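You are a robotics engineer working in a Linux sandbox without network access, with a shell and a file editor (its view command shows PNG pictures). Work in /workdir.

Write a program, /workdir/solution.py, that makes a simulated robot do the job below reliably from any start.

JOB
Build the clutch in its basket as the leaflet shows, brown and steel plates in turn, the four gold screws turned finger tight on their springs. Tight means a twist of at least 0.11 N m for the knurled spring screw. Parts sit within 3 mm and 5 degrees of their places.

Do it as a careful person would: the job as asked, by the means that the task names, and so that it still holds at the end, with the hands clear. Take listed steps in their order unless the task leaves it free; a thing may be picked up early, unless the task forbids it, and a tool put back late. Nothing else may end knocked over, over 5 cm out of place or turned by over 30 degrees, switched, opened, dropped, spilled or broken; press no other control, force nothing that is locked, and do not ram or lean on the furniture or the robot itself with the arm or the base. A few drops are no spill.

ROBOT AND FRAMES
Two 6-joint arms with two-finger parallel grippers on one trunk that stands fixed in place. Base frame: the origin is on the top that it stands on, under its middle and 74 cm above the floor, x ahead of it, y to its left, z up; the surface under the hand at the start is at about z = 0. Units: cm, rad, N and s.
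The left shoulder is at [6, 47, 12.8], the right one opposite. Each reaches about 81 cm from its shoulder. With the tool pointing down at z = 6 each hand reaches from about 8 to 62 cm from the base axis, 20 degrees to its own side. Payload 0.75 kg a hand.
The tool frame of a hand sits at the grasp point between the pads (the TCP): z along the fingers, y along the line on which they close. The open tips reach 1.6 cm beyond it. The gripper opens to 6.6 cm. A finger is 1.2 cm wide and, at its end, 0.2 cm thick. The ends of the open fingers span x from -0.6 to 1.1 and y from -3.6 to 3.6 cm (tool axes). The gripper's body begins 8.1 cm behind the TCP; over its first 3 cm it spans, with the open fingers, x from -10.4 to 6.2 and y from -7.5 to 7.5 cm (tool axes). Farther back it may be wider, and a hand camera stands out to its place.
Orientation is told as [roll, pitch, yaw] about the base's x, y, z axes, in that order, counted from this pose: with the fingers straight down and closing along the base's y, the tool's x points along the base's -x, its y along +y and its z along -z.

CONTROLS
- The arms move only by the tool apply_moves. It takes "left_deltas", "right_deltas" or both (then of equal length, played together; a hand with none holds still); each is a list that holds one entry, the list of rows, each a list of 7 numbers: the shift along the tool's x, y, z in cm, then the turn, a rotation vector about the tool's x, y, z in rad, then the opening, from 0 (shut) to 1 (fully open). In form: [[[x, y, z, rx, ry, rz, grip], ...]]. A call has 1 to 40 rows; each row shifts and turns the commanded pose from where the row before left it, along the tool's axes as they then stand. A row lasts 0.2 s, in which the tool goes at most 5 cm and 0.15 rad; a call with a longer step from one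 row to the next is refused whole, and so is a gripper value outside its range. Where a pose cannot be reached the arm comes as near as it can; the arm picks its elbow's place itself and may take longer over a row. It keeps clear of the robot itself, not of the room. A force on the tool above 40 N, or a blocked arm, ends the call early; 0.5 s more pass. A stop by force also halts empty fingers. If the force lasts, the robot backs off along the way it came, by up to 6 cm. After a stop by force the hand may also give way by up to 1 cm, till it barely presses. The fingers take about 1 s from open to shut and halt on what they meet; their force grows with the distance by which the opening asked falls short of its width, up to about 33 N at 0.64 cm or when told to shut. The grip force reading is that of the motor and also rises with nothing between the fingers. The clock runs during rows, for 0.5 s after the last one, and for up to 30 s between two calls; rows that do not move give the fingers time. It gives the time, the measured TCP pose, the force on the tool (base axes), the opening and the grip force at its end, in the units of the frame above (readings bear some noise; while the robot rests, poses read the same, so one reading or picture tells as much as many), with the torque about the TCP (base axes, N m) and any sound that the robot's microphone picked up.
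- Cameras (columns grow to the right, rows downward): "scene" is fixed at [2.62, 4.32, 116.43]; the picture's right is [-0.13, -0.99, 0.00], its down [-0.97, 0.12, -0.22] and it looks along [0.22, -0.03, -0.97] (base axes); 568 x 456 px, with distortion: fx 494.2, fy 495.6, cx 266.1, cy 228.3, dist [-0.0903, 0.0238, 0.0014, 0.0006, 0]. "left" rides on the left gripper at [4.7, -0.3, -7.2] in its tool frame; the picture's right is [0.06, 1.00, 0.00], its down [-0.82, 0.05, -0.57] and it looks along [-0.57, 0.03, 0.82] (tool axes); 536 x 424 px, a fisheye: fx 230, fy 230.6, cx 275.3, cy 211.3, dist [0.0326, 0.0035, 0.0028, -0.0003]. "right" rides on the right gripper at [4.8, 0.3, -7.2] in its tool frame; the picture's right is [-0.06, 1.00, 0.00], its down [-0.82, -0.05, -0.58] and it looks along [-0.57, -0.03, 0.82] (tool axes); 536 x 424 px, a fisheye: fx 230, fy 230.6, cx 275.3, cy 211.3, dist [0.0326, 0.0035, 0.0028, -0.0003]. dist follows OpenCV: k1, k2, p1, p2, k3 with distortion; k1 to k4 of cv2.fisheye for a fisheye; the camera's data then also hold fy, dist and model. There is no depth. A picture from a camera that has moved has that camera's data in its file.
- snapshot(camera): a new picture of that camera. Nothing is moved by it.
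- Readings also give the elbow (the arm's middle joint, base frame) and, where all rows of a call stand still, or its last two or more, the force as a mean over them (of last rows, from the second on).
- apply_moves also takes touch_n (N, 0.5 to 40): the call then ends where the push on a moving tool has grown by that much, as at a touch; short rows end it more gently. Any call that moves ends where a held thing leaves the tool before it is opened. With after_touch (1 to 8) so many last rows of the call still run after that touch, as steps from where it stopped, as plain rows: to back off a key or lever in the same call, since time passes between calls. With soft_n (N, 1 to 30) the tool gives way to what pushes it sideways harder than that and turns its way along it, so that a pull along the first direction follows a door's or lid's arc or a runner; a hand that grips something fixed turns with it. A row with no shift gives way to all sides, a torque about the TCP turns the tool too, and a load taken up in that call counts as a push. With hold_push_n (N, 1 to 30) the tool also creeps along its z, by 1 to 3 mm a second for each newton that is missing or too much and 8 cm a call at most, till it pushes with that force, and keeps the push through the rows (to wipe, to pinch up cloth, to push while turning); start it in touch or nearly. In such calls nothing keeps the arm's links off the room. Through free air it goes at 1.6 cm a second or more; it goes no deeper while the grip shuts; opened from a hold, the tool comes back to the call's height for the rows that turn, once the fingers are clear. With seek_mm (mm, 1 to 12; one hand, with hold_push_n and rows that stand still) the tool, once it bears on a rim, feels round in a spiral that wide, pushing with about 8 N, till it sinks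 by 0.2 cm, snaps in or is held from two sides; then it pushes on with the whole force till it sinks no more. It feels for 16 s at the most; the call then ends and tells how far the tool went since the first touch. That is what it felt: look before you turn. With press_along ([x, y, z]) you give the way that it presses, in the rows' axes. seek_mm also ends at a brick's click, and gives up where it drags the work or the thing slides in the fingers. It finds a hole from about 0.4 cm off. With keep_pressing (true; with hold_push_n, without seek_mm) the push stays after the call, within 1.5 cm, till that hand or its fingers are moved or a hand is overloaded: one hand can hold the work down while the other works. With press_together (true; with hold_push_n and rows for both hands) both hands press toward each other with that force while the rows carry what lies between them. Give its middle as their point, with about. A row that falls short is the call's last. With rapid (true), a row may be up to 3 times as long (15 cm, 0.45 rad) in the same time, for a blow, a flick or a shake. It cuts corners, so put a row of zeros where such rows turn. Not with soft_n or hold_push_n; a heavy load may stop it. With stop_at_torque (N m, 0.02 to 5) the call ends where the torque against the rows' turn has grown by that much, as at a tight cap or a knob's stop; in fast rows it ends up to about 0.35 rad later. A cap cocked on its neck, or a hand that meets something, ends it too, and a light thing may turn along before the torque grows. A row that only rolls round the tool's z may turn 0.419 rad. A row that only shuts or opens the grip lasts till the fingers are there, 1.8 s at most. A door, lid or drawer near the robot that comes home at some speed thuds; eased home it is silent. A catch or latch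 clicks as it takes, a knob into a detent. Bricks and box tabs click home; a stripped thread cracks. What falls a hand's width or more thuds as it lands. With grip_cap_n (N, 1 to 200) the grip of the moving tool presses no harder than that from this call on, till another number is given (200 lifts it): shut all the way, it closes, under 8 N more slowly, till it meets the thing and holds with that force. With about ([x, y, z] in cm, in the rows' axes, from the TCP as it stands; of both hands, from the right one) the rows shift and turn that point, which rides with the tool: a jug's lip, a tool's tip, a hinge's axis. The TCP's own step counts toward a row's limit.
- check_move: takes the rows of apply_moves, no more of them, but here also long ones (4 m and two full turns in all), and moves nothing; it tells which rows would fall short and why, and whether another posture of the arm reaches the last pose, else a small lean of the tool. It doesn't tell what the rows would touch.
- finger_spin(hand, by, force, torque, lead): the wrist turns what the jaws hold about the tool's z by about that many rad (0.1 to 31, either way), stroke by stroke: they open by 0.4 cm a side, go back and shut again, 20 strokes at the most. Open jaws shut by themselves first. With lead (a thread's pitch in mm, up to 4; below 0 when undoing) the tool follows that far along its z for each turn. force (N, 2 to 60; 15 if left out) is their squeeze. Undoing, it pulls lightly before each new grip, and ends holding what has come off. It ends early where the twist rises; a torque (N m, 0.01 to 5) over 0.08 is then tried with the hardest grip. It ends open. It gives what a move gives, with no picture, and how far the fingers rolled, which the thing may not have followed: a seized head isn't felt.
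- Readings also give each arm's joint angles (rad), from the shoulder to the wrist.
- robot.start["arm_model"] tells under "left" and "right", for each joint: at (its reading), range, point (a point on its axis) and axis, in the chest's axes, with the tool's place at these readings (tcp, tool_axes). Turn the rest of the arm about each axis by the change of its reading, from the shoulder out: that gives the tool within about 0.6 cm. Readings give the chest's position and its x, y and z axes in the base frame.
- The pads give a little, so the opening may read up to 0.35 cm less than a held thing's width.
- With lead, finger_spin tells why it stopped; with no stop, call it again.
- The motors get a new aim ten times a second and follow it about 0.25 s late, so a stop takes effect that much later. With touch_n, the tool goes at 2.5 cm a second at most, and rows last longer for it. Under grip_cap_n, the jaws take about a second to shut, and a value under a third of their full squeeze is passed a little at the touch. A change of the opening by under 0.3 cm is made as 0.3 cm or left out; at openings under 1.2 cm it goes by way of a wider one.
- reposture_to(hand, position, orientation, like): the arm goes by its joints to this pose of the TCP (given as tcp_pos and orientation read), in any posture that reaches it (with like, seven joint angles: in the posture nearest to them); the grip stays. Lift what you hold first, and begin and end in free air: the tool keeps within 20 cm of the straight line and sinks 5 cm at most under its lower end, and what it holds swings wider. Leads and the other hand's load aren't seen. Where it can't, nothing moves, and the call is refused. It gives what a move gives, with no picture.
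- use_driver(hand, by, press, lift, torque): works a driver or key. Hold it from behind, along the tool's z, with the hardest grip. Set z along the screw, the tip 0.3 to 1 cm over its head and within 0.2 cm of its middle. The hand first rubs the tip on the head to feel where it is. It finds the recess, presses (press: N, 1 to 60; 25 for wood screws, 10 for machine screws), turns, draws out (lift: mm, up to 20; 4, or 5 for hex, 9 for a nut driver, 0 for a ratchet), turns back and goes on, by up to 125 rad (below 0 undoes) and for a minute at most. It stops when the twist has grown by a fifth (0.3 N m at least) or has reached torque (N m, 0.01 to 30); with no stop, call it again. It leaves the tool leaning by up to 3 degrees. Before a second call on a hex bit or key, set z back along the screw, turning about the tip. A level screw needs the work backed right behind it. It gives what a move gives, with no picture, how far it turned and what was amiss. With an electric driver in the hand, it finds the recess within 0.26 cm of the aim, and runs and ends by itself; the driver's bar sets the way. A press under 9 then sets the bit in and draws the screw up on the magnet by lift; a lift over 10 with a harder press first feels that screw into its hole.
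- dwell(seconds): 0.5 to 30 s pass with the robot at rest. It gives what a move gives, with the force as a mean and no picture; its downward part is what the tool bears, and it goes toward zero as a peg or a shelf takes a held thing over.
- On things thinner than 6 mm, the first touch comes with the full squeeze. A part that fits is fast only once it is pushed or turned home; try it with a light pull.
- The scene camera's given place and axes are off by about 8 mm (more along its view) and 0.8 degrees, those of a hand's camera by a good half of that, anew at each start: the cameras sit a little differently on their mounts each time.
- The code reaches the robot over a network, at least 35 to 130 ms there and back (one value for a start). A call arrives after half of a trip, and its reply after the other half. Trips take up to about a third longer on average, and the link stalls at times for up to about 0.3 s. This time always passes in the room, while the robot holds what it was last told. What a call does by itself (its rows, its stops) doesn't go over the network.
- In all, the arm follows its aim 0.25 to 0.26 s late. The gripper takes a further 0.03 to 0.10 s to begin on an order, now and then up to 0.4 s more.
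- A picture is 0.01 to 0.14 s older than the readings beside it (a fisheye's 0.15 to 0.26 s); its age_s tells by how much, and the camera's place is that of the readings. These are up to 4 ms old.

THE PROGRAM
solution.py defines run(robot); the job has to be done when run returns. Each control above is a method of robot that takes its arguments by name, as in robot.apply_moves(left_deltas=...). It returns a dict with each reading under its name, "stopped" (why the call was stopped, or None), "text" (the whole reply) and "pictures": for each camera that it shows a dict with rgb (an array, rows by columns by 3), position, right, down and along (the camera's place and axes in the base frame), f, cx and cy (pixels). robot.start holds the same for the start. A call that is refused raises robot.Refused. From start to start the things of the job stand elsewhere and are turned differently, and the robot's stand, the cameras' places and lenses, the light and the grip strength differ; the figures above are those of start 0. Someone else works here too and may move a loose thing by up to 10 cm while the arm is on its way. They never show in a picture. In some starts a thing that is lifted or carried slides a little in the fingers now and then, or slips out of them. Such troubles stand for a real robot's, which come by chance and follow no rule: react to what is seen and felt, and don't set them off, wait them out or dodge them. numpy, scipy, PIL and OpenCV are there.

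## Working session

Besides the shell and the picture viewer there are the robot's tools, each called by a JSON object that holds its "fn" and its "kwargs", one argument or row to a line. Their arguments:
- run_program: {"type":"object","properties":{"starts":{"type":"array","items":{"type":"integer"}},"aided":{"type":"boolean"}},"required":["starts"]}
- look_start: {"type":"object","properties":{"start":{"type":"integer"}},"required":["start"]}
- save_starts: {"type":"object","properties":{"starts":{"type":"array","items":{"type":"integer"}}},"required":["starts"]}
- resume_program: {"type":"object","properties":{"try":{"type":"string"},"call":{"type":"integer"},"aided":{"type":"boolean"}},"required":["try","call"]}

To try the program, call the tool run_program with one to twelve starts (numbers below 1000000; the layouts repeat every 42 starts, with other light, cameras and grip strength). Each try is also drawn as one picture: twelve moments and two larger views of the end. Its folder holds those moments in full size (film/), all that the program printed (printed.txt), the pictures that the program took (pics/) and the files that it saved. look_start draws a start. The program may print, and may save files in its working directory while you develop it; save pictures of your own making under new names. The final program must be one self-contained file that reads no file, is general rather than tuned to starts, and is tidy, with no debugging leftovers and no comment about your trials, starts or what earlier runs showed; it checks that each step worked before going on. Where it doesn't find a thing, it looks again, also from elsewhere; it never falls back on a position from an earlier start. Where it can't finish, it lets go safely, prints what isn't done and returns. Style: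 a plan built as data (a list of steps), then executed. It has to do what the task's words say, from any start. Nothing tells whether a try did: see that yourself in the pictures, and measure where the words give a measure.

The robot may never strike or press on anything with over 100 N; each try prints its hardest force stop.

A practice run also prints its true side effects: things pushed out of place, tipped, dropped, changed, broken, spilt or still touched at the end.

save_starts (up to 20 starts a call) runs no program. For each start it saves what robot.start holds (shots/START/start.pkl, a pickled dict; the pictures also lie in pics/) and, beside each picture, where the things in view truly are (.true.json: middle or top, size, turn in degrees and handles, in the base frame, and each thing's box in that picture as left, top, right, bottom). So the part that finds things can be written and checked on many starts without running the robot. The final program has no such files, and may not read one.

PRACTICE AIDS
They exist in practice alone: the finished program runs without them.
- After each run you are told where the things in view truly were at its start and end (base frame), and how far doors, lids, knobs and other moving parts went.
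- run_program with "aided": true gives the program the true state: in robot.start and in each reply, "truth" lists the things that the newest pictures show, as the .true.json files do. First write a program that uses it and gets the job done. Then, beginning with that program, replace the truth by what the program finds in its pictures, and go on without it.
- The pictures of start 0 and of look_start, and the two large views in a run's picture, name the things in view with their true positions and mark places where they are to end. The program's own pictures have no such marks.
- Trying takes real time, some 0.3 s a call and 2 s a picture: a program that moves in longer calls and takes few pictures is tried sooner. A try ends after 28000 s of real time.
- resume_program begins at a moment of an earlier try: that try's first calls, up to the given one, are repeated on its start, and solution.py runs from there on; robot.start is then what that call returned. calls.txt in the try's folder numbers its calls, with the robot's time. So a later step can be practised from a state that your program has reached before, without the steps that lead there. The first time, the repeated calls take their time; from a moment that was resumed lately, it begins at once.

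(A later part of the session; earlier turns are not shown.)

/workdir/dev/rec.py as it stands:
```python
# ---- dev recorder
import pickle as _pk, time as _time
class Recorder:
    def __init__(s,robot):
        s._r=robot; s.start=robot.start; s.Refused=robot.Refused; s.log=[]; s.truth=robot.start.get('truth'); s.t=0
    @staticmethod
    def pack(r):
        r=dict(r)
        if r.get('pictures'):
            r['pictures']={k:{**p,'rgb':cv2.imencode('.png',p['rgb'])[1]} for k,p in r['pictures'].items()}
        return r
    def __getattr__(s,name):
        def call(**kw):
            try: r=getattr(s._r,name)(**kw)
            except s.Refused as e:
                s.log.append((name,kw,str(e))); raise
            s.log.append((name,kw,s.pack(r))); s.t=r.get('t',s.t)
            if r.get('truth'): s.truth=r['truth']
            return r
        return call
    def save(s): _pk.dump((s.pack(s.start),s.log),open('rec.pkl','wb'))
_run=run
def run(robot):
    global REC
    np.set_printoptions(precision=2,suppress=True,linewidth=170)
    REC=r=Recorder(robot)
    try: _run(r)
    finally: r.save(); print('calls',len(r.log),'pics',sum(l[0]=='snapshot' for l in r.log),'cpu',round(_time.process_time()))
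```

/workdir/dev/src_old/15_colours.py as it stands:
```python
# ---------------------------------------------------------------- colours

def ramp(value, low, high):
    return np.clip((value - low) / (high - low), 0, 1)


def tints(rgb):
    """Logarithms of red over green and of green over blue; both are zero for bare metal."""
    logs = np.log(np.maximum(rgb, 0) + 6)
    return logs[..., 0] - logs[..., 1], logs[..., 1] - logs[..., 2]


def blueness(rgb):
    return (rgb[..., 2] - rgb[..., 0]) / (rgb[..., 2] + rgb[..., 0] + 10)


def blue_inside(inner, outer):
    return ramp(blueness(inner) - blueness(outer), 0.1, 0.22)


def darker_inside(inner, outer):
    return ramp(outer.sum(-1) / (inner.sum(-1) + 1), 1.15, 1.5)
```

```bash
cd /workdir; cat src/80_building.py src/90_plan.py; cat dev/xl.py dev/xbase.py; cat dev/build.py
```

```text
# ---------------------------------------------------------------- working through the steps

class Builder(Fitter):
    MOST_SETBACKS = 8

    def __init__(self, robot, parts):
        super().__init__(robot, parts)
        self.failures = Counter()

    def fetch(self, step):
        """Pick up a part for the step, or else a part that is in its way."""
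        world = self.world
        if not any(thing.shape is step.part for thing in world.loose):
            self.search(step.part)
        things = [thing for thing in world.loose if thing.shape is step.part]
        if not things:
            raise Trouble(f"no {step.part.name} is to be seen")
        thing = min(things, key=lambda thing: apart(thing.pose, world.clutch.pose) + 30 * len(self.riders(thing)) + 15 * self.failures[thing])
        if not self.examine(thing):
            return
        for rider in self.riders(thing):
            if not self.examine(rider):
                return
            if rider in self.riders(thing) and not self.failures[rider]:
                take = self.taking(rider, lambda arm, grip: 0.0 if any(True for _ in self.layings(arm, rider.shape, grip.pose, grip.width)) else np.inf)[1]
                if take:
                    self.failures[rider] += 1
                    return self.pick(rider, take)
        self.failures[thing] += 1
        take = self.route(step, thing)[2]
        if take is None:
            raise Trouble(f"the {step.part.name} cannot be gripped where it lies")
        self.pick(thing, take)

    def pass_on(self, arm, step):
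        """Bring the part in a hand one stage nearer to its seat; tells whether it is in."""
        part, grip_pose = arm.load.shape, inverse(arm.held)
        if part is step.part:
            cost, way = self.placing(arm, step, grip_pose, arm.opening)
            if cost < 14 and self.setbacks % 3 < 2:
                self.insert(arm, step, way[0])
                return True
            if isinstance(part, SmallPart) and grip_pose[2, 2] > -0.5:
                way = self.meeting(arm, grip_pose, arm.opening, self.final_grips(self.other(arm), step))[1]
                if way:
                    self.hand_over(arm, *way)
                    return False
            pose = self.laying(arm, step, grip_pose, arm.opening)
            if pose is not None:
                self.put_down(arm, pose)
                return False
        self.put_aside(arm)
        return False

    def put_aside(self, arm):
        pose = next(self.layings(arm, arm.load.shape, inverse(arm.held), arm.opening), None)
        if pose is None:
            raise Trouble(f"there is no place for the {arm.load.shape.name}")
        self.put_down(arm, pose)

    def advance(self, step):
        """Do the next thing that the step needs; tells whether it is done."""
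        if isinstance(step, Tighten):
            self.tighten(step)
            return True
        for arm in self.arms:
            if arm.load:
                return self.pass_on(arm, step)
        self.fetch(step)
        return False

    def recover(self):
        """Get the hands into free air, and find again what they have lost."""
        lost = []
        for arm in self.arms:
            arm.send([np.zeros(6)] * 3)
            if arm.load and arm.opening < 0.15:
                lost.append((arm.load.shape, carry(arm.tool, TIP)))
                arm.let_go(2)
            if self.room_at(arm, [arm.angles])[0] < 1.5:
                self.rise(arm, 4)
        for part, place in lost:
            self.search_near(part, place)

    def carry_out(self, step):
        self.setbacks, troubled = 0, False
        for _ in range(40):
            try:
                if troubled:
                    troubled = False
                    self.recover()
                if self.advance(step):
                    return
            except (Trouble, self.robot.Refused) as trouble:
                self.setbacks, troubled = self.setbacks + 1, True
                print(f"{step.name}: {trouble}")
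                if self.setbacks > self.MOST_SETBACKS:
                    break
        raise Trouble(f"gave up on {step.name}")

    def clear_hands(self):
        for arm in self.arms:
            for action in (self.put_aside if arm.load else None, self.park):
                try:
                    if action:
                        action(arm)
                except (Trouble, self.robot.Refused) as trouble:
                    print(f"clearing the {arm.side} hand: {trouble}")
# ---------------------------------------------------------------- the plan

RING_RELEASES = (6.5, 6.9, 7.2)
PLAN = [
    Insert("first brown plate", BROWN, (0, 0, 4.7), BASKET_TOP, RING_RELEASES, 0.1),
    Insert("first steel plate", STEEL, (0, 0, 5.0), BASKET_TOP, RING_RELEASES, 0.1),
    Insert("second brown plate", BROWN, (0, 0, 5.2), BASKET_TOP, RING_RELEASES, 0.1),
    Insert("second steel plate", STEEL, (0, 0, 5.5), BASKET_TOP, RING_RELEASES, 0.1),
    Insert("third brown plate", BROWN, (0, 0, 5.7), BASKET_TOP, RING_RELEASES, 0.1),
    Insert("lifter", LIFTER, (0, 0, 4.6), SHAFT_TOP, (4.9, 5.2), 0.06),
    Insert("pressure plate", PRESSURE_PLATE, (0, 0, 6.0), POST_TOP, (6.3, 7.0, 7.6), 0.07),
    *(Insert(f"spring {k}", SPRING, (*post, 6.85), POST_TOP, (7.3, 7.8), 0.07) for k, post in enumerate(POSTS, 1)),
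    *(step for k, post in enumerate(POSTS, 1) for step in (
        Insert(f"screw {k}", SCREW, (*post, 9.88), POST_TOP + 1.1, (9.88,), 0.06, 0.5, 0.18),
        Tighten(f"tightening screw {k}", post, 9.28, 0.13)))]


def run(robot):
    builder = Builder(robot, [step.part for step in PLAN if isinstance(step, Insert)])
    to_do = list(PLAN)
    try:
        builder.look_over()
        while to_do:
            builder.carry_out(to_do[0])
            to_do.pop(0)
    except (Trouble, robot.Refused) as trouble:
        print(f"Stopped: {trouble}. Not done: {', '.join(step.name for step in to_do)}.")
    builder.clear_hands()
# ---- dev logging hooks
import os,traceback,copy
LOG=open('log.txt','w',buffering=1);META=[];CUR={}
def log(*a): print(f'[{len(REC.log)+CUR.get("off",0)} v{len(META)-1}]',*a,file=LOG)
def hook(cls,name,after=None,before=None):
    f=getattr(cls,name)
    def g(s,*a,**k):
        pre=before(s,*a,**k) if before else None
        r=f(s,*a,**k)
        if after: after(s,r,pre,*a,**k)
        return r
    setattr(cls,name,g)
def s6(d): return '('+' '.join(f'{x:.1f}' for x in d[:3]*10)+' mm|'+' '.join(f'{x:.1f}' for x in np.degrees(d[3:]))+')'
def TW():
    B=CUR['B'];c=B.world.clutch.pose;c=c@yawed(wrapped(heading(c),np.pi/2)-heading(c))
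    if 'O' not in CUR:
        import json;s=int(os.getcwd().split('start')[-1].split('/')[0].split('_')[0])%42;T={}
        for cam in['scene','left','right']:
            for t in json.load(open(f'/workdir/shots/{s}/pics/000_{cam}.true.json'))['things']: T[t['name'],tuple(t['centre'])]=t
        br=[t['centre'] for t in T.values() if 'brown' in t['name']];CUR['O']=shift(-min(t[0] for t in br)-4.5,19-min(t[1] for t in br),0)
    return c@CUR['O']
def vs_truth(part,pose):
    T=truths(part) if REC.truth else []
    if not T: return ''
    m=HEIGHT[part]/2*Z;W=TW();t=min(T,key=lambda t:np.linalg.norm(carry(W,t['centre'])-carry(pose,m)))
    return f"truth err {np.round((carry(pose,m)-carry(W,t['centre']))*10,1)} tilt {t['tilt']}/{np.degrees(lean(pose)):.0f} yaw {t['yaw']:.0f}"
def _view(s,v,pre,pic):
    B=CUR.get('B')
    META.append(dict(call=len(REC.log)-1,side=s.side,pose=v.pose,tool=v.tool,angles=v.angles,white=s.white,opening=s.opening,held=s.held,load=s.load and s.load.shape.name,truth=REC.truth,
        things=B and [(getattr(t.shape,'name',type(t.shape).__name__),t.pose.copy(),t in B.world.built) for t in B.world.things]));v.index=len(META)-1
hook(Arm,'view_from',_view)
FITS=[]
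_fe=fit_edges
def fit_edges(*a,**k):
    f=_fe(*a,**k);FITS.append(f);del FITS[:-40];return f
_rf=refit
RF=[]
def refit(view,thing,*a):
    f=_rf(view,thing,*a);RF.append(f);META[view.index].setdefault('fits',[]).append((thing.shape.name,thing.pose,f.pose,f.support));return f
_lo=locate
def locate(views,part,guess,others,doubt=1.5,finely=True):
    r=_lo(views,part,guess,others,doubt,finely)
    if finely: log('locate',part.name,np.round(carry(r[0],part.core),1),'score %.2f'%r[1],vs_truth(part,r[0]));META[-1]['located']=(part.name,r[0])
    return r
def clr(*a,**k): RF.clear()
def sups(): return ' '.join(f'{f.support:.2f}' for f in RF)+f' n{RF[0].count}'
hook(Lookout,'note_parts',lambda s,r,p,*a:log('loose',[(t.shape.name[:6],*np.round(t.core,1).tolist()) for t in s.world.loose],'fixtures',[type(t.shape).__name__ for t in s.world.fixtures[3:]]))
hook(Handler,'spot',lambda s,r,p,arm,t,d:log('spot',s6(difference(p,t.pose)),sups(),vs_truth(t.shape,t.pose)),lambda s,arm,t,d:(clr(),t.pose)[1])
hook(Handler,'grasp',lambda s,r,p,t,k:log('grasp',k.arm.side,'w',k.arm.opening,'of',round(k.grip.width,2),'miss',s6(difference(t.pose@k.pose,k.arm.tool))))
hook(Handler,'check_hold',lambda s,r,p,arm,v:log('hold',s6(difference(inverse(p)@frame(at=PAD),inverse(arm.held)@frame(at=PAD))),'w',arm.opening,sups(),vs_truth(arm.load.shape,arm.tool@arm.held)),lambda s,arm,v:(clr(),arm.held)[1])
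hook(Handler,'pick',None,lambda s,t,k:log('PICK',t.shape.name,k.arm.side,np.round(t.core,1),'slope %.2f'%slope(t.pose@k.pose),'upper',k.grip.upper,'table',k.grip.on_table,'open',round(k.opening,1)))
hook(Handler,'hand_over',None,lambda s,g,p,k:log('HAND OVER at',np.round(p[:3,3]),'axis',np.round(p[:3,2],1)))
hook(Handler,'put_down',None,lambda s,a,p:log('PUT DOWN at',np.round(p[:3,3],1),'lean %.2f'%lean(p)))
def _sc(s,r,p,v,*m):
    META[v.index]['clutch']=r;CUR['c']=r;a=[a for a in s.arms if a.load]
    log(' clutch',s6(difference(s.world.clutch.pose,r)),'%.2f n%d'%(FITS[-1].support,FITS[-1].count),*(['part at',s6(difference(r@CUR['step'].at(0)@CUR['turn'],a[0].tool@a[0].held))] if a else []))
hook(Fitter,'sight_clutch',_sc)
hook(Fitter,'insert',None,lambda s,a,st,turn:(CUR.update(turn=turn),log('INSERT',a.side,'slope %.2f'%slope(st.at(0)@turn@inverse(a.held)))))
hook(Fitter,'lower',lambda s,r,*a:log('lowered',r))
hook(Fitter,'settled',lambda s,r,p,v,st,turn:log('settled',r is not None and s6(difference(st.at(st.seat[2])@turn,r)),sups(),r is not None and vs_truth(st.part,s.world.clutch.pose@r)),clr)
hook(Arm,'press',lambda s,r,p,*a,**k:log('press',s6(difference(p,s.tool)),s.reply['text'][:260].replace('\n',' ')),lambda s,*a,**k:s.tool)
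hook(Arm,'roll',lambda s,r,p,by,ab:log('roll',by,'torque %.3f'%r,'w',s.opening,'q6 %.2f'%s.angles[5],'moved',np.round((carry(s.tool,TIP)-p)*10,1),s.reply.get('sound') or ''),lambda s,*a:carry(s.tool,TIP))
hook(Planner,'route',lambda s,r,p,*a:log('route',round(r[0],1),r[1] and r[1].__name__))
def _co(s,step):
    CUR['step']=step;n=len(REC.log)+CUR.get('off',0);log('=====',step.name,'t',REC.t,'cpu',round(_time.process_time()))
    save_state(f'state{PLAN.index(step):02d}_{n}.pkl',s)
hook(Builder,'carry_out',None,_co)
_T=Trouble.__init__
def _ti(s,m): _T(s,m);log('TROUBLE',m,'in',[f.name for f in traceback.extract_stack()[-6:-1]],sups() if RF else '')
Trouble.__init__=_ti
_bi=Builder.__init__
def _b(s,*a): _bi(s,*a);CUR['B']=s
Builder.__init__=_b
_run0=run
def run(robot):
    try:
        if RESUME:
            f,last=RESUME;f=__import__('glob').glob(f'/workdir/runs/{f}*')[0];B=CUR['B']=load_state(f,robot);k=int(f.split('state')[1][:2])
            for a in B.arms: a.note(robot.start)
            try:
                for step in PLAN[k:last]: B.carry_out(step)
            except Trouble as t: print('STOP',t)
            B.clear_hands()
        else: _run0(robot)
    finally:
        pickle.dump(META,open('meta.pkl','wb'));log('END t',REC.t);print('t',REC.t)
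RESUME=None
import pickle
VIEWS={}
def keep(name,v): VIEWS[name]=v; return v
def dump():
    pickle.dump({k:dict(v.__dict__,rgb=v.rgb.astype(np.float16),clear=v.clear>0,layers={}) for k,v in VIEWS.items()},open('views.pkl','wb'))
def truth_to_world(robot,clutch):
    br=[t['centre'] for t in robot.start['truth'] if 'brown' in t['name']]
    return clutch@shift(-min(t[0] for t in br)-4.5,19-min(t[1] for t in br),0)
class _P(pickle.Pickler):
    def persistent_id(s,o):
        if type(o).__name__ in('Recorder','Replay','Fake'): return ('robot',)
        if isinstance(o,type) and globals().get(o.__name__) is o and o.__module__==Arm.__module__: return ('g',o.__name__)
        if isinstance(o,Shape):
            for k,v in globals().items():
                if v is o: return ('g',k)
def save_state(name,obj):
    with open(name,'wb') as f: _P(f).dump(obj)
def load_state(name,robot):
    class U(pickle.Unpickler):
        def persistent_load(s,p): return robot if p[0]=='robot' else globals()[p[1]]
    return U(open(name,'rb')).load()
import sys,glob
parts=[open(f).read().strip('\n') for f in sorted(glob.glob('/workdir/src/*.py'))]
args=sys.argv[1:]
if args!=['final']:
    parts+=[open(f'/workdir/dev/{a}.py').read() for a in args]+[open('/workdir/dev/rec.py').read()]
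open('/workdir/solution.py','w').write('\n\n\n'.join(parts)+'\n')
compile(open('/workdir/solution.py').read(),'solution','exec')
```

```bash
cd /workdir; cat src/00_geometry.py src/10_camera.py src/15_colours.py
```

```text
"""Build the clutch pack: five plates, the lifter, the pressure plate, four springs and four screws.

The arms' readings are only roughly true, so every grasp and every insertion is steered by
fitting models of the parts to the hand cameras' pictures. Units: cm, rad, N.
"""
from collections import Counter
from dataclasses import dataclass, replace
from functools import cache
from itertools import islice, product

import cv2
import numpy as np
from scipy import ndimage
from scipy.optimize import least_squares
from scipy.spatial.distance import cdist
from scipy.spatial.transform import Rotation

X, Y, Z = np.eye(3)


class Trouble(Exception):
    """A step did not work out."""


class Stopped(Trouble):
    """The robot ended a move early."""


# ---------------------------------------------------------------- poses (4 x 4 matrices)

def rot(vector):
    return cv2.Rodrigues(np.asarray(vector, float))[0]


def rotvec(matrix):
    skew = np.array([matrix[2, 1] - matrix[1, 2], matrix[0, 2] - matrix[2, 0], matrix[1, 0] - matrix[0, 1]]) / 2
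    sine, cosine = np.sqrt(skew @ skew), (np.trace(matrix) - 1) / 2
    if cosine < -0.9:
        return Rotation.from_matrix(matrix).as_rotvec()
    return skew * (np.arctan2(sine, cosine) / sine if sine > 1e-12 else 1.0)


def cross(a, b):
    return np.array([a[1] * b[2] - a[2] * b[1], a[2] * b[0] - a[0] * b[2], a[0] * b[1] - a[1] * b[0]])


def frame(axes=None, at=(0, 0, 0)):
    pose = np.eye(4)
    pose[:3, 3] = at
    if axes is not None:
        pose[:3, :3] = axes
    return pose


def shift(x, y, z):
    return frame(at=(x, y, z))


def yawed(angle):
    return frame(rot(angle * Z))


def inverse(pose):
    return frame(pose[:3, :3].T, -pose[:3, :3].T @ pose[:3, 3])


def carry(pose, points):
    return np.asarray(points, float) @ pose[:3, :3].T + pose[:3, 3]


def nudge(six):
    return frame(rot(six[3:]), six[:3])


def difference(a, b):
    """Shift and turn from pose a to pose b, in the axes of a."""
    step = inverse(a) @ b
    return np.r_[step[:3, 3], rotvec(step[:3, :3])]


def blend(a, b, share):
    return a @ nudge(difference(a, b) * share)


def unit(vectors):
    return vectors / (np.linalg.norm(vectors, axis=-1, keepdims=True) + 1e-12)


def lattice(xs, ys, zs):
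    return np.stack(np.meshgrid(xs, ys, zs, indexing="ij"), -1).astype(float)


def squared_up(matrix):
    u, _, v = np.linalg.svd(matrix)
    return u @ v


def heading(pose):
    return np.arctan2(pose[1, 0], pose[0, 0])


def lean(pose):
    """Angle between the pose's z and the vertical."""
    return np.arccos(np.clip(pose[2, 2], -1, 1))


def apart(a, b):
    """Level distance between two poses."""
    return np.hypot(*(a[:2, 3] - b[:2, 3]))


def wrapped(angle, period=2 * np.pi):
    return (angle + period / 2) % period - period / 2


def turn_onto(a, b):
    """The least rotation that takes unit vector a to unit vector b."""
    axis = np.cross(a, b)
    if np.linalg.norm(axis) < 1e-9:
        axis = np.cross(a, X if abs(a[0]) < 0.9 else Y)
    return rot(unit(axis) * np.arccos(np.clip(a @ b, -1, 1)))


# ---------------------------------------------------------------- pictures

class View:
    """A hand camera's picture with the place from which it was taken."""

    def __init__(self, picture, pose, white=(1, 1, 1)):
        self.pose = pose
        self.focal = np.array([picture["f"], picture.get("fy", picture["f"])])
        self.middle = np.array([picture["cx"], picture["cy"]])
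        self.lens = np.array(picture["dist"], float)[:4]
        self.rgb = cv2.GaussianBlur(np.minimum(picture["rgb"] * np.float32(white), np.float32(255 * min(white))), (0, 0), 0.6)
        self.field = self.clear = self.tool = self.angles = self.opening = None
        self.layers = {}

    @property
    def eye(self):
        return self.pose[:3, 3]

    def stretch(self, angle):
        square = angle * angle
        k = self.lens
        return 1 + square * (k[0] + square * (k[1] + square * (k[2] + square * k[3])))

    def project(self, points):
        local = (np.asarray(points, float) - self.eye) @ self.pose[:3, :3]
        radius = np.hypot(local[..., 0], local[..., 1]) + 1e-12
        angle = np.arctan2(radius, local[..., 2])
        return local[..., :2] * (angle * self.stretch(angle) / radius)[..., None] * self.focal + self.middle

    def rays(self, pixels):
        flat = (np.asarray(pixels, float) - self.middle) / self.focal
        bent = np.hypot(flat[..., 0], flat[..., 1]) + 1e-12
        angle = bent
        for _ in range(6):
            angle = bent / self.stretch(angle)
        local = np.concatenate([flat * (np.sin(angle) / bent)[..., None], np.cos(angle)[..., None]], -1)
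        return local @ self.pose[:3, :3].T

    def at_height(self, pixels, z):
        rays = self.rays(pixels)
        return self.eye + rays * ((z - self.eye[2]) / np.minimum(rays[..., 2], -1e-3))[..., None]

    def sample(self, image, pixels, smooth=cv2.INTER_LINEAR):
        flat = np.asarray(pixels, np.float32).reshape(-1, 2)
        grid = np.zeros((len(flat) // 256 + 1, 256, 2), np.float32)
        grid.reshape(-1, 2)[:len(flat)] = flat
        values = cv2.remap(image, grid, None, smooth).reshape((-1,) + image.shape[2:])
        return values[:len(flat)].reshape(np.shape(pixels)[:-1] + image.shape[2:])

    def shows(self, colour, pixels):
        """How much of a colour the picture has at the pixels."""
        if colour not in self.layers:
            self.layers[colour] = colour(self.rgb).astype(np.float32)
        return self.sample(self.layers[colour], pixels)

    def sees(self, points):
        pixels = self.project(points)
        between = np.abs((points - self.tool[:3, 3]) @ self.tool[:3, 1]) < self.opening / 2 + 0.15
        return np.where(between, self.sample(self.field, pixels), self.sample(self.clear, pixels)) > 0.5


@dataclass
class Edges:
    """Points on a model's edges; seen from outside, the body lies to the left of the direction."""
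    points: np.ndarray
    directions: np.ndarray

    def __add__(self, other):
        return Edges(np.vstack([self.points, other.points]), np.vstack([self.directions, other.directions]))

    def __len__(self):
        return len(self.points)

    def where(self, keep):
        return Edges(self.points[keep], self.directions[keep])

    def moved(self, pose):
        return Edges(carry(pose, self.points), self.directions @ pose[:3, :3].T)

    def reversed(self):
        return Edges(self.points, -self.directions)

    def mirrored(self):
        return self + Edges(self.points * [1, -1, 1], self.directions * [-1, 1, -1])

    def around(self, count, phase=0.0):
        return joined([self.moved(yawed(phase + 2 * np.pi * k / count)) for k in range(count)])


def joined(pieces):
    return Edges(np.vstack([e.points for e in pieces]), np.vstack([e.directions for e in pieces]))


def line(a, b, count, margin=0.12):
    a, b = np.array(a, float), np.array(b, float)
    return Edges(a + np.linspace(margin, 1 - margin, count)[:, None] * (b - a), np.tile(unit(b - a), (count, 1)))


def arc(radius, z, count, half=np.pi, centre=(0, 0)):
    angle = half * (2 * (np.arange(count) + 0.5) / count - 1)
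    c, s = np.cos(angle), np.sin(angle)
    return Edges(np.c_[centre[0] + radius * c, centre[1] + radius * s, np.full(count, z)], np.c_[-s, c, 0 * c])


def edge_normals(view, edges):
    """The edges' pixels, and there the unit vectors along the edge and out of the body."""
    pixels = view.project(edges.points)
    along = unit(view.project(edges.points + 0.01 * edges.directions) - pixels)
    return pixels, along, along[:, ::-1] * [-1, 1]


def find_edges(view, edges, reach, judge=None):
    """Search across each model edge for the picture's edge; judge(inner, outer) rates the colours beside it."""
    pixels, along, out = edge_normals(view, edges)
    steps = np.arange(-reach - 2.5, reach + 2.51, 0.5)
    across = pixels[:, None] + out[:, None] * steps[:, None]
    profile = sum(view.sample(view.rgb, across + side * along[:, None], cv2.INTER_CUBIC) for side in (-1, 0, 1)) / 3
    slope = np.linalg.norm(profile[:, 5:-3] - profile[:, 3:-5], axis=2)
    before, here, after = slope[:, :-2], slope[:, 1:-1], slope[:, 2:]
    steps = steps[5:-5]
    score = np.minimum(here, 25) * ((here > before) & (here >= after) & (here > 3.5))
    if judge is not None:
        score = score * judge(profile[:, 1:-9], profile[:, 9:-1])
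    rows, best = np.arange(len(pixels)), (score * np.exp(-0.8 * (steps / reach) ** 2)).argmax(1)
    before, here, after = before[rows, best], here[rows, best], after[rows, best]
    offset = steps[best] + np.clip(0.25 * (before - after) / np.minimum(before - 2 * here + after, -1e-6), -0.3, 0.3)
    return pixels + out * offset[:, None], out, np.clip(score[rows, best] / 12, 0, 1)


@dataclass
class Fit:
    pose: np.ndarray
    support: float
    count: int
    covariance: np.ndarray

    @property
    def spread(self):
        return np.sqrt(np.diag(self.covariance))


def fit_edges(views, outline, pose, sigma, reaches, prior=None):
    """Refine a pose so that outline(view, pose), a list of (edges, judge), meets the pictures' edges.

    sigma is the uncertainty of the prior pose: shifts along and turns about its own axes.
    """
    prior = pose if prior is None else prior
    stiffness = np.diag(1 / np.square(sigma))
    normal, support, count = stiffness, 0.0, 0
    for reach in reaches:
        found = [(view, edges.points, *find_edges(view, edges.moved(pose), reach, judge))
                 for view in views for edges, judge in outline(view, pose) if len(edges)]
        if not found:
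            return Fit(pose, 0.0, 0, np.diag(np.square(sigma)))
        trust = np.concatenate([entry[4] for entry in found])

        def misses(trial):
            return np.concatenate([((view.project(carry(trial, points)) - seen) * out).sum(1)
                                   for view, points, seen, out, _ in found])

        miss = misses(pose)
        slopes = np.stack([(misses(pose @ nudge(step)) - miss) / 1e-4 for step in 1e-4 * np.eye(6)], 1)
        step, off = np.zeros(6), difference(prior, pose)
        for width in np.geomspace(max(reach, 1.0), max(reach / 5, 0.35), 5):
            weight = trust / (1 + ((miss + slopes @ step) / width) ** 2) / max(0.6, reach / 3) ** 2
            normal = slopes.T @ (slopes * weight[:, None]) + stiffness
            step = -np.linalg.solve(normal, slopes.T @ (weight * miss) + stiffness @ off)
        pose = pose @ nudge(step)
        count = len(trust)
        support = float(np.mean((trust > 0.25) & (np.abs(miss + slopes @ step) < 0.9)))
    return Fit(pose, support, count, np.linalg.inv(normal))


# ---------------------------------------------------------------- colours (each from 0 to 1)

def ramp(value, low, high):
    return np.clip((value - low) / (high - low), 0, 1)


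def tints(rgb):
    """Logarithms of red over green and of green over blue; both are zero for bare metal."""
    logs = np.log(np.maximum(rgb, 0) + 6)
    return logs[..., 0] - logs[..., 1], logs[..., 1] - logs[..., 2]


def brown(rgb):
    red, yellow = tints(rgb)
    return ramp(red - 0.45 * yellow, 0.12, 0.18) * ramp(yellow, 0.1, 0.2)


def gold(rgb):
    red, yellow = tints(rgb)
    return ramp(yellow - red, 0.2, 0.34) * ramp(red, -0.08, 0.02)


def green(rgb):
    red, yellow = tints(rgb)
    return ramp(red, 0.08, -0.2) * ramp(yellow, 0.05, 0.2)


def grey(rgb):
    red, yellow = tints(rgb)
    return ramp(np.abs(red + yellow), 0.42, 0.22) * ramp(np.abs(red - yellow), 0.3, 0.18) * ramp(rgb[..., 1], 30, 55)


def light_wood(rgb):
    """Wood that is lighter than the wood round it."""
    wood = (1 - np.maximum.reduce([colour(rgb) for colour in (brown, gold, green, grey)])) * ramp(tints(rgb)[1], 0.1, 0.2)
    shade = np.log(rgb[..., 1] + 10)
    usual = cv2.GaussianBlur(shade * wood, (0, 0), 14) / (cv2.GaussianBlur(wood, (0, 0), 14) + 1e-3)
    return 0.4 + wood * (ramp(shade - usual, -0.1, 0.15) - 0.4)


def blueness(rgb):
    return (rgb[..., 2] - rgb[..., 0]) / (rgb[..., 2] + rgb[..., 0] + 10)


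def blue_inside(inner, outer):
    return ramp(blueness(inner) - blueness(outer), 0.1, 0.22)


def grey_inside(inner, outer):
    return ramp(grey(inner) - grey(outer), 0.2, 0.6)


def green_ends(inner, outer):
    return ramp(green(inner) - green(outer), 0.0, 0.4)


def darker_inside(inner, outer):
    return ramp(outer.sum(-1) / (inner.sum(-1) + 1), 1.15, 1.5)
```

```bash
cd /workdir; cat src/20_shapes.py src/21_hand.py src/22_parts.py
```

```text
# ---------------------------------------------------------------- shapes

def flanks(eye, radius, low, high, count, centre=(0, 0)):
    """The two side lines of an upright cylinder's outline as seen from eye; none where it is seen end on."""
    toward = eye[:2] - centre
    spread = np.arccos(min(0.999, radius / (np.linalg.norm(toward) + 1e-9)))
    right, left = (centre + radius * np.array([np.cos(a), np.sin(a)])
                   for a in np.arctan2(toward[1], toward[0]) + np.array([spread, -spread]))
    count *= int(spread > 0.85)
    return line((*right, low), (*right, high), count) + line((*left, high), (*left, low), count)


def wire_ring(eye, radius, wire, z, way):
    """The outline of a ring of round wire, on its upper (way 1) or lower (way -1) side: the outer and the inner part."""
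    ring = arc(radius, z, 28) + arc(radius, z, 28).reversed()
    out = unit(np.cross(ring.directions, eye - ring.points))
    edges, outer = Edges(ring.points + wire * out, ring.directions), (out * ring.points)[:, :2].sum(1) > 0
    return edges.where((way * out[:, 2] > 0) & outer), edges.where((way * out[:, 2] > 0.3) & ~outer)


def beyond(*overshoots):
    """Signed distance to a body, from how far a point lies past it along each of its axes."""
    return np.sqrt(sum(np.maximum(over, 0) ** 2 for over in overshoots)) + np.minimum(np.maximum.reduce(overshoots), 0)


@dataclass
class Tube:
    radius: float
    low: float
    high: float
    bore: float = 0.0
    centre: tuple = (0, 0)

    @property
    def size(self):
        return np.hypot(np.hypot(*self.centre) + self.radius, max(abs(self.low), abs(self.high)))

    def distance(self, points):
        radius = np.hypot(points[..., 0] - self.centre[0], points[..., 1] - self.centre[1])
        across = np.maximum(radius - self.radius, self.bore - radius) if self.bore else radius - self.radius
        return beyond(across, np.maximum(points[..., 2] - self.high, self.low - points[..., 2]))

    def rim(self, eye, z, count):
        edges = arc(self.radius, z, count, centre=self.centre)
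        return edges if eye[2] > z else edges.reversed()

    def edges(self, eye, count):
        """The rims and the side lines."""
        sides = flanks(eye, self.radius, self.low, self.high, max(3, count // 4), self.centre)
        return self.rim(eye, self.high, count) + self.rim(eye, self.low, count) + sides

    def thin_edges(self, eye, count):
        """From afar the rims of a thin disc run together, and only that of the face in view shows."""
        face, back = (self.high, self.low) if eye[2] > self.high else (self.low, self.high)
        if (self.high - self.low) * np.hypot(*eye[:2]) / np.sum((eye - face * Z) ** 2) < 0.009:
            return self.rim(eye, face, count)
        return self.rim(eye, face, count) + self.rim(eye, back, count)


@dataclass
class Lugs(Tube):
    """Pieces of a tube, set evenly round its axis; half is half the width of one."""
    folds: int = 1
    phase: float = 0.0
    half: float = 0.5

    def distance(self, points):
        angle = wrapped(np.arctan2(points[..., 1], points[..., 0]) - self.phase, 2 * np.pi / self.folds)
        return np.maximum(super().distance(points), np.hypot(points[..., 0], points[..., 1]) * np.abs(angle) - self.half)


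@dataclass
class Block:
    centre: tuple
    half: tuple

    @property
    def size(self):
        return np.linalg.norm(np.abs(self.centre) + self.half)

    @property
    def high(self):
        return self.centre[2] + self.half[2]

    def distance(self, points):
        return beyond(*np.moveaxis(np.abs(points - self.centre) - self.half, -1, 0))

    def top(self, spacing):
        """The edges of the upper face."""
        corners = [np.add(self.centre, np.multiply(self.half, (x, y, 1))) for x, y in ((1, -1), (1, 1), (-1, 1), (-1, -1))]
        return joined([line(a, b, max(2, int(np.linalg.norm(b - a) / spacing)), min(0.3, 0.3 / np.linalg.norm(b - a)))
                       for a, b in zip(corners, corners[1:] + corners[:1])])


@dataclass
class Balls:
    centres: np.ndarray
    radii: np.ndarray

    def __add__(self, other):
        return Balls(np.vstack([self.centres, other.centres]), np.r_[self.radii, other.radii])

    @classmethod
    def at(cls, centres, radius=0.0):
        return cls(np.array(centres, float).reshape(-1, 3), np.full(np.size(centres) // 3, float(radius)))

    @property
    def size(self):
        return np.max(np.linalg.norm(self.centres, axis=1) + self.radii)

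    def moved(self, pose):
        return Balls(carry(pose, self.centres), self.radii)

    def distance(self, points):
        return (cdist(points.reshape(-1, 3), self.centres) - self.radii).min(1).reshape(points.shape[:-1])


class Shape:
    """A body made of solids, with the edges by which a picture shows its pose."""
    solids = ()

    def __init__(self, *solids):
        self.solids = solids or self.solids
        self.size = max(solid.size for solid in self.solids)

    def distance(self, points):
        return np.minimum.reduce([solid.distance(points) for solid in self.solids])

    def inside(self, points):
        return self.distance(points) < -0.03


@dataclass(eq=False)
class Thing:
    shape: Shape
    pose: np.ndarray

    @property
    def core(self):
        return carry(self.pose, self.shape.core)

    @property
    def rims(self):
        return carry(self.pose, self.shape.hull.centres)

    def distance(self, points):
        return self.shape.distance(carry(inverse(self.pose), points))


RAY_STEPS = np.r_[np.arange(0.15, 3, 0.09), np.arange(3, 16, 0.2), np.arange(16, 50, 0.8)]


def unhidden(eye, points, things):
    """Which points none of the things hides from eye."""
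    seen = np.ones(len(points), bool)
    for thing in things:
        local, start = carry(inverse(thing.pose), points), carry(inverse(thing.pose), eye)
        toward = unit(start - local)
        nearest = np.maximum(-(local * toward).sum(1), 0)
        doubtful = seen & (np.linalg.norm(local + toward * nearest[:, None], axis=1) < thing.shape.size)
        if doubtful.any():
            steps = RAY_STEPS[RAY_STEPS < min(nearest[doubtful].max() + thing.shape.size, np.linalg.norm(start - local, axis=1).min())]
            seen[doubtful] = ~thing.shape.inside(local[doubtful, None] + toward[doubtful, None] * steps[:, None]).any(1)
    return seen


def in_sight(view, points, things):
    return view.sees(points) & unhidden(view.eye, points, things)


def outline_of(shape, others=(), groups=slice(None)):
    def outline(view, pose):
        things = [Thing(shape, pose), *others]
        return [(edges.where(in_sight(view, carry(pose, edges.points), things)), judge)
                for edges, judge in shape.edges(carry(inverse(pose), view.eye))[groups]]
    return outline
# ---------------------------------------------------------------- the hand

FULL_OPENING = 6.6
TIP = np.array([0.32, 0.0, 1.61])
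TIP_NEAR, TIP_FAR = np.array([0.81, 0, 1.615]), np.array([-0.167, 0, 1.6])
FINGER_FAR, FINGER_NEAR = np.array([-2.39, 0.614, -4.47]), np.array([1.345, 1.349, -1.07])
TIP_BACK = TIP_NEAR + 0.182 * Y
PAD = TIP - 0.35 * Z
DOWN = np.diag([-1.0, 1.0, -1.0])
FINGER_SECTIONS = np.array([  # z, least x, most x, inner y, outer y
    (-8.1, -2.8, 2.8, 0.0, 2.4), (-6.0, -2.8, 2.8, 0.7, 2.4), (-4.5, -2.5, 2.5, 0.6, 2.3),
    (-1.07, -1.15, 1.4, 0.27, 1.35), (1.61, -0.17, 0.81, 0.0, 0.2)])
HAND_BODY = (Balls.at(lattice((-1.3, 1.3), np.linspace(-6.4, 6.4, 6), (-9.2, -10.9)), 1.7)
             + Balls.at(lattice((-9.2, -6.6, -4.0), (-1.4, 1.4), (-11.3, -13.4)), 1.9)
             + Balls.at([(5.0, 0, -8.2), (4.6, 0, -10.5)], 2.0) + Balls.at([(0, 0, -14), (0, 0, -17), (0, 0, -20)], 4.5))


def finger_points(heights, across):
    sections = np.transpose([np.interp(heights, FINGER_SECTIONS[:, 0], column) for column in FINGER_SECTIONS.T])
    return np.vstack([lattice(np.linspace(far, near, across), (inner, outer), [z]).reshape(-1, 3) for z, far, near, inner, outer in sections])


FINE_FINGER = finger_points((1.61, 1.25, 0.85, 0.4, -0.1, -0.6, -1.07, -1.8, -2.6, -3.5, -4.5, -5.5, -6.5, -7.5), 4)
ROUGH_FINGER = finger_points((1.61, 0.3, -1.07, -2.8, -4.5, -6.5), 2)


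def fingers(opening, points=FINE_FINGER):
    one = points + opening / 2 * Y
    return Balls.at(np.vstack([one, one * [1, -1, 1]]))


def hand_axes(azimuth, slant=0.0):
    """The camera looks toward azimuth; with slant the fingers point that way too."""
    return rot(azimuth * Z) @ rot(-slant * Y) @ DOWN


def finger_edges(opening):
    edges = line(TIP_FAR, TIP_NEAR, 5, 0.2) + line(FINGER_FAR, TIP_FAR, 24, 0.06) + line(TIP_BACK, FINGER_NEAR, 12, 0.1)
    return edges.reversed().moved(shift(0, opening / 2, 0)).mirrored()


def mask_hand(view, tool, opening):
    """Mark the field of the lens, and the part of it that is clear of the fingers."""
    root = TIP_FAR + 1.5 * (FINGER_FAR - TIP_FAR)
    knuckle = TIP_BACK + 1.8 * (FINGER_NEAR - TIP_BACK)
    corners = np.array([root, TIP_FAR, TIP_NEAR, TIP_BACK, knuckle, knuckle + [1.5, 0.5, 0], knuckle + [1.5, 40, 0], root + 40 * Y, root])
    border = np.vstack([np.linspace(a, b, 24) for a, b in zip(corners, corners[1:])]) + opening / 2 * Y
    clear = np.zeros(view.rgb.shape[:2], np.uint8)
    cv2.circle(clear, tuple(int(c) for c in view.middle), int(1.16 * view.focal[0]), 1, -1)
    clear[int(view.project(carry(tool, FINGER_FAR))[1]):] = 0
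    view.tool, view.opening, view.field = tool, opening, clear.astype(np.float32)
    for side in (1, -1):
        cv2.fillPoly(clear, [np.rint(view.project(carry(tool, border * [1, side, 1]))).astype(np.int32)], 0)
    view.clear = cv2.erode(clear, cv2.getStructuringElement(cv2.MORPH_ELLIPSE, (7, 7)), borderValue=0).astype(np.float32)


def camera_mount(picture, reading, opening):
    """The camera's pose in the tool frame, from where the fingers lie in its picture."""
    axes = squared_up(np.array([picture["right"], picture["down"], picture["along"]], float).T)
    view = View(picture, inverse(reading) @ frame(axes, picture["position"]))
    edges = finger_edges(opening)
    out = edge_normals(view, edges)[2]
    shade = np.log(view.rgb.mean(2) + 10)
    best, best_score = None, -np.inf
    steps = np.arange(-1.69, 1.7, 0.13)
    for z in steps:
        shifts = lattice(steps, steps, [z]).reshape(-1, 3)
        pixels = view.project(edges.points + shifts[:, None])
        score = np.clip(view.sample(shade, pixels + 2 * out) - view.sample(shade, pixels - 2 * out), -0.3, 0.5).mean(1)
        if score.max() > best_score:
            best, best_score = shifts[score.argmax()], score.max()
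    fit = fit_edges([view], lambda *_: [(edges, darker_inside)], shift(*best), [0.5] * 3 + [0.006] * 3, (4, 2, 1.5, 1.5), np.eye(4))
    return inverse(fit.pose) @ view.pose
# ---------------------------------------------------------------- the parts (z is up as they are built in)

POSTS = 1.905 * np.array([[1, 1], [-1, 1], [-1, -1], [1, -1]])


@dataclass(eq=False)
class Grip:
    """A way to hold a part: the tool's pose in the part's frame."""
    pose: np.ndarray
    width: float
    cost: float
    upper: bool = True
    on_table: bool = False


def both_ways(*slants):
    return (0.0, *slants, *np.negative(slants))


class Part(Shape):
    """A loose part. Its first solid has its main colour; stances are the leans at which it stays put."""
    stances = (0.0,)
    squeeze, clear_support = 200, 0.6

    def __init__(self):
        super().__init__()
        self.symmetries = [yawed(2 * np.pi * k / (self.folds or 24)) for k in range(self.folds or 24)]
        self.hull = Balls.at(np.vstack([arc(solid.radius, z, 8 + 2 * int(solid.radius)).points
                                        for solid in self.solids for z in (solid.low, solid.high)]))
        self.grips = list(self.list_grips())

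    def lowest(self, pose):
        """The height of its lowest point."""
        return pose[2, 3] + min(z * pose[2, 2] - solid.radius * np.sin(lean(pose)) for solid in self.solids for z in (solid.low, solid.high))


class Plate(Part):
    grain, margin, border, unlike, least_score = 0.3, 0.7, 1.5, 0.2, 0.5
    leads, reaches = arc(4.5, 0, 4).points, (8, 5, 3, 2, 1.5)
    axes = np.array([Z] + [rot(turn * Z) @ rot(tilt * X) @ Z for tilt, count in ((0.11, 6), (0.22, 12), (0.36, 14))
                           for turn in np.arange(count) * 2 * np.pi / count])

    def footprint(self, points):
        return self.solids[0].distance(points + self.core)


class Ring(Plate):
    """It is pinched across its band, at one of its holds: angle, inner and outer radius, cost."""
    INNER, OUTER = 4.33, 5.5

    def list_grips(self):
        for angle, inner, outer, cost in self.holds:
            for side in (-np.pi / 2, np.pi / 2):
                def pinch(slant, tips):
                    return yawed(angle) @ frame(hand_axes(side, slant), ((inner + outer) / 2, 0, tips)) @ frame(at=-TIP)

                for slant in (*both_ways(0.15, 0.3), 0.45, 0.6):
                    yield Grip(pinch(slant, -0.15), outer - inner, cost + 2 * abs(slant))
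                for slant in both_ways(0.1):
                    yield Grip(pinch(slant, 0.5 * abs(slant)), outer - inner, cost + 4 + 20 * abs(slant), on_table=True)


class BrownPlate(Ring):
    name, folds, core, colours = "brown plate", 8, 0.15 * Z, (brown, grey)
    solids = Tube(Ring.OUTER, 0, 0.3, Ring.INNER), Lugs(6.3, 0.04, 0.26, 5.5, folds=8, half=0.59)
    holds = (0, Ring.INNER, 6.3, 0), (np.pi / 8, Ring.INNER, Ring.OUTER, 1)
    band = arc(5.52, 0.3, 5, 0.25).around(8, np.pi / 8) + arc(Ring.INNER, 0.3, 48).reversed()
    tabs = (line((6.3, -0.59, 0.26), (6.3, 0.59, 0.26), 4) + line((6.3, 0.59, 0.26), (5.5, 0.59, 0.26), 3, 0.25).mirrored()).around(8)

    def edges(self, eye):
        return [(self.band, None), (self.tabs, None)]


class SteelPlate(Ring):
    name, folds, core, colours = "steel plate", 6, 0.1 * Z, (grey, grey)
    solids = Tube(Ring.OUTER, 0, 0.2, Ring.INNER), Lugs(4.4, 0, 0.2, 3.95, folds=6, phase=np.pi / 6, half=0.5)
    holds = (*((angle, Ring.INNER, Ring.OUTER, abs(angle)) for angle in both_ways(np.pi / 12)), (np.pi / 6, 3.95, Ring.OUTER, 1))
    band = arc(Ring.OUTER, 0.2, 56) + arc(Ring.INNER, 0.2, 6, 0.36).around(6).reversed()
    teeth = (line((3.95, 0.5, 0.2), (3.95, -0.5, 0.2), 4) + line((4.33, 0.5, 0.2), (3.95, 0.5, 0.2), 2, 0.35).mirrored()).around(6, np.pi / 6)

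    def edges(self, eye):
        return [(self.band, None), (self.teeth, None)]


class PressurePlate(Plate):
    name, folds, core, colours = "pressure plate", 4, 0.6 * Z, (grey, grey)
    solids = disc, boss = Tube(5.5, 0, 0.8), Tube(1.29, 0.8, 2.6)
    holes = arc(0.61, 0.8, 14, centre=POSTS[0]).around(4) + arc(0.67, 2.6, 14)

    def edges(self, eye):
        return [(self.disc.edges(eye, 48), None), (self.boss.edges(eye, 20), None), (self.holes, darker_inside)]

    def list_grips(self):
        for azimuth in np.arange(6) * np.pi / 12:
            for slant in (*both_ways(0.12, 0.3), 0.45, 0.6, 0.75):
                yield Grip(frame(hand_axes(azimuth, slant), 1.8 * Z) @ frame(at=-PAD), 2 * self.boss.radius, 1.5 * abs(slant - 0.1))


class SmallPart(Part):
    """It is round and has two holds, an upper and a lower one: the solid and the height of the pads."""
    folds, grain, margin, border, unlike, least_score = 0, 0.17, 0.35, 1.5, 0.5, 0.3
    leads, reaches = np.zeros((1, 3)), (2.5, 2, 1.5)
    axes = np.array([rot(turn * Z) @ rot(tilt * X) @ Z for tilt in np.linspace(0, np.pi, 11)
                     for turn in np.linspace(0, 2 * np.pi, max(1, round(18 * np.sin(tilt))), endpoint=False)])

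    def footprint(self, points):
        return np.linalg.norm(points, axis=-1) - 0.85

    def list_grips(self):
        for (solid, height), way in zip(self.holds, (1, -1)):
            wider = [other for other in self.solids if other.radius > solid.radius]
            for slant in both_ways(0.12, 0.3, 0.45, 0.6, 0.75, 0.9, 1.1, 1.33, 1.57):
                for z in np.arange(height, solid.high + 0.2 if way > 0 else solid.low - 0.2, 0.05 * way):
                    pose = frame(hand_axes(0, slant + np.pi * (way < 0)), z * Z) @ frame(at=-PAD)
                    if all(other.distance(fingers(2 * solid.radius).moved(pose).centres).min() > 0.2 for other in wider):
                        yield Grip(pose, 2 * solid.radius, abs(slant - 0.1) + 3 * abs(z - height), way > 0)
                        break


class Lifter(SmallPart):
    name, core, colours, stances = "lifter", 1.9 * Z, (grey, grey, grey), (0.0, 1.88)
    solids = pin, flange, stem = Tube(0.58, 1.65, 3.22), Tube(1.11, 1.43, 1.65), Tube(0.37, 0, 1.43)
    holds = (pin, 2.75), (stem, 0.7)

    def edges(self, eye):
        tip = arc(0.457, 3.42, 16)
        return [(self.stem.edges(eye, 12) + self.flange.thin_edges(eye, 32) + self.pin.edges(eye, 20) + tip, None)]


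class Spring(SmallPart):
    name, core, colours, stances, squeeze = "spring", 1.2 * Z, (green,), (0.0, np.pi / 2), 15
    solids = coil, = Tube(0.85, 0.06, 2.34, 0.62),
    holds = (coil, 1.75), (coil, 0.45)
    axes = SmallPart.axes[SmallPart.axes[:, 2] > -0.01]

    def __init__(self):
        super().__init__()
        self.symmetries += [turn @ frame(DOWN, 2 * self.core) for turn in self.symmetries]

    def edges(self, eye):
        (top, top_bore), (bottom, bottom_bore) = wire_ring(eye, 0.727, 0.126, 2.22, 1), wire_ring(eye, 0.727, 0.126, 0.18, -1)
        return [(top + bottom + flanks(eye, 0.854, 0.15, 2.25, 8), green_ends), (top_bore + bottom_bore, None)]


class Screw(SmallPart):
    name, core, colours, stances = "screw", 0.6 * Z, (gold, gold, grey), (np.pi, 1.69)
    solids = head, flange, shank = Tube(0.81, 0.15, 1.35), Tube(0.95, 0, 0.15), Tube(0.29, -1.1, 0)
    holds, leads = ((head, 0.75), (shank, -0.6)), np.array([[0, 0, shank.low]])

    def edges(self, eye):
        return [(self.head.edges(eye, 28) + self.flange.thin_edges(eye, 32), None), (self.shank.edges(eye, 16), None)]


BROWN, STEEL, PRESSURE_PLATE, LIFTER, SPRING, SCREW = BrownPlate(), SteelPlate(), PressurePlate(), Lifter(), Spring(), Screw()
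PARTS = PRESSURE_PLATE, BROWN, STEEL, SPRING, SCREW, LIFTER
```

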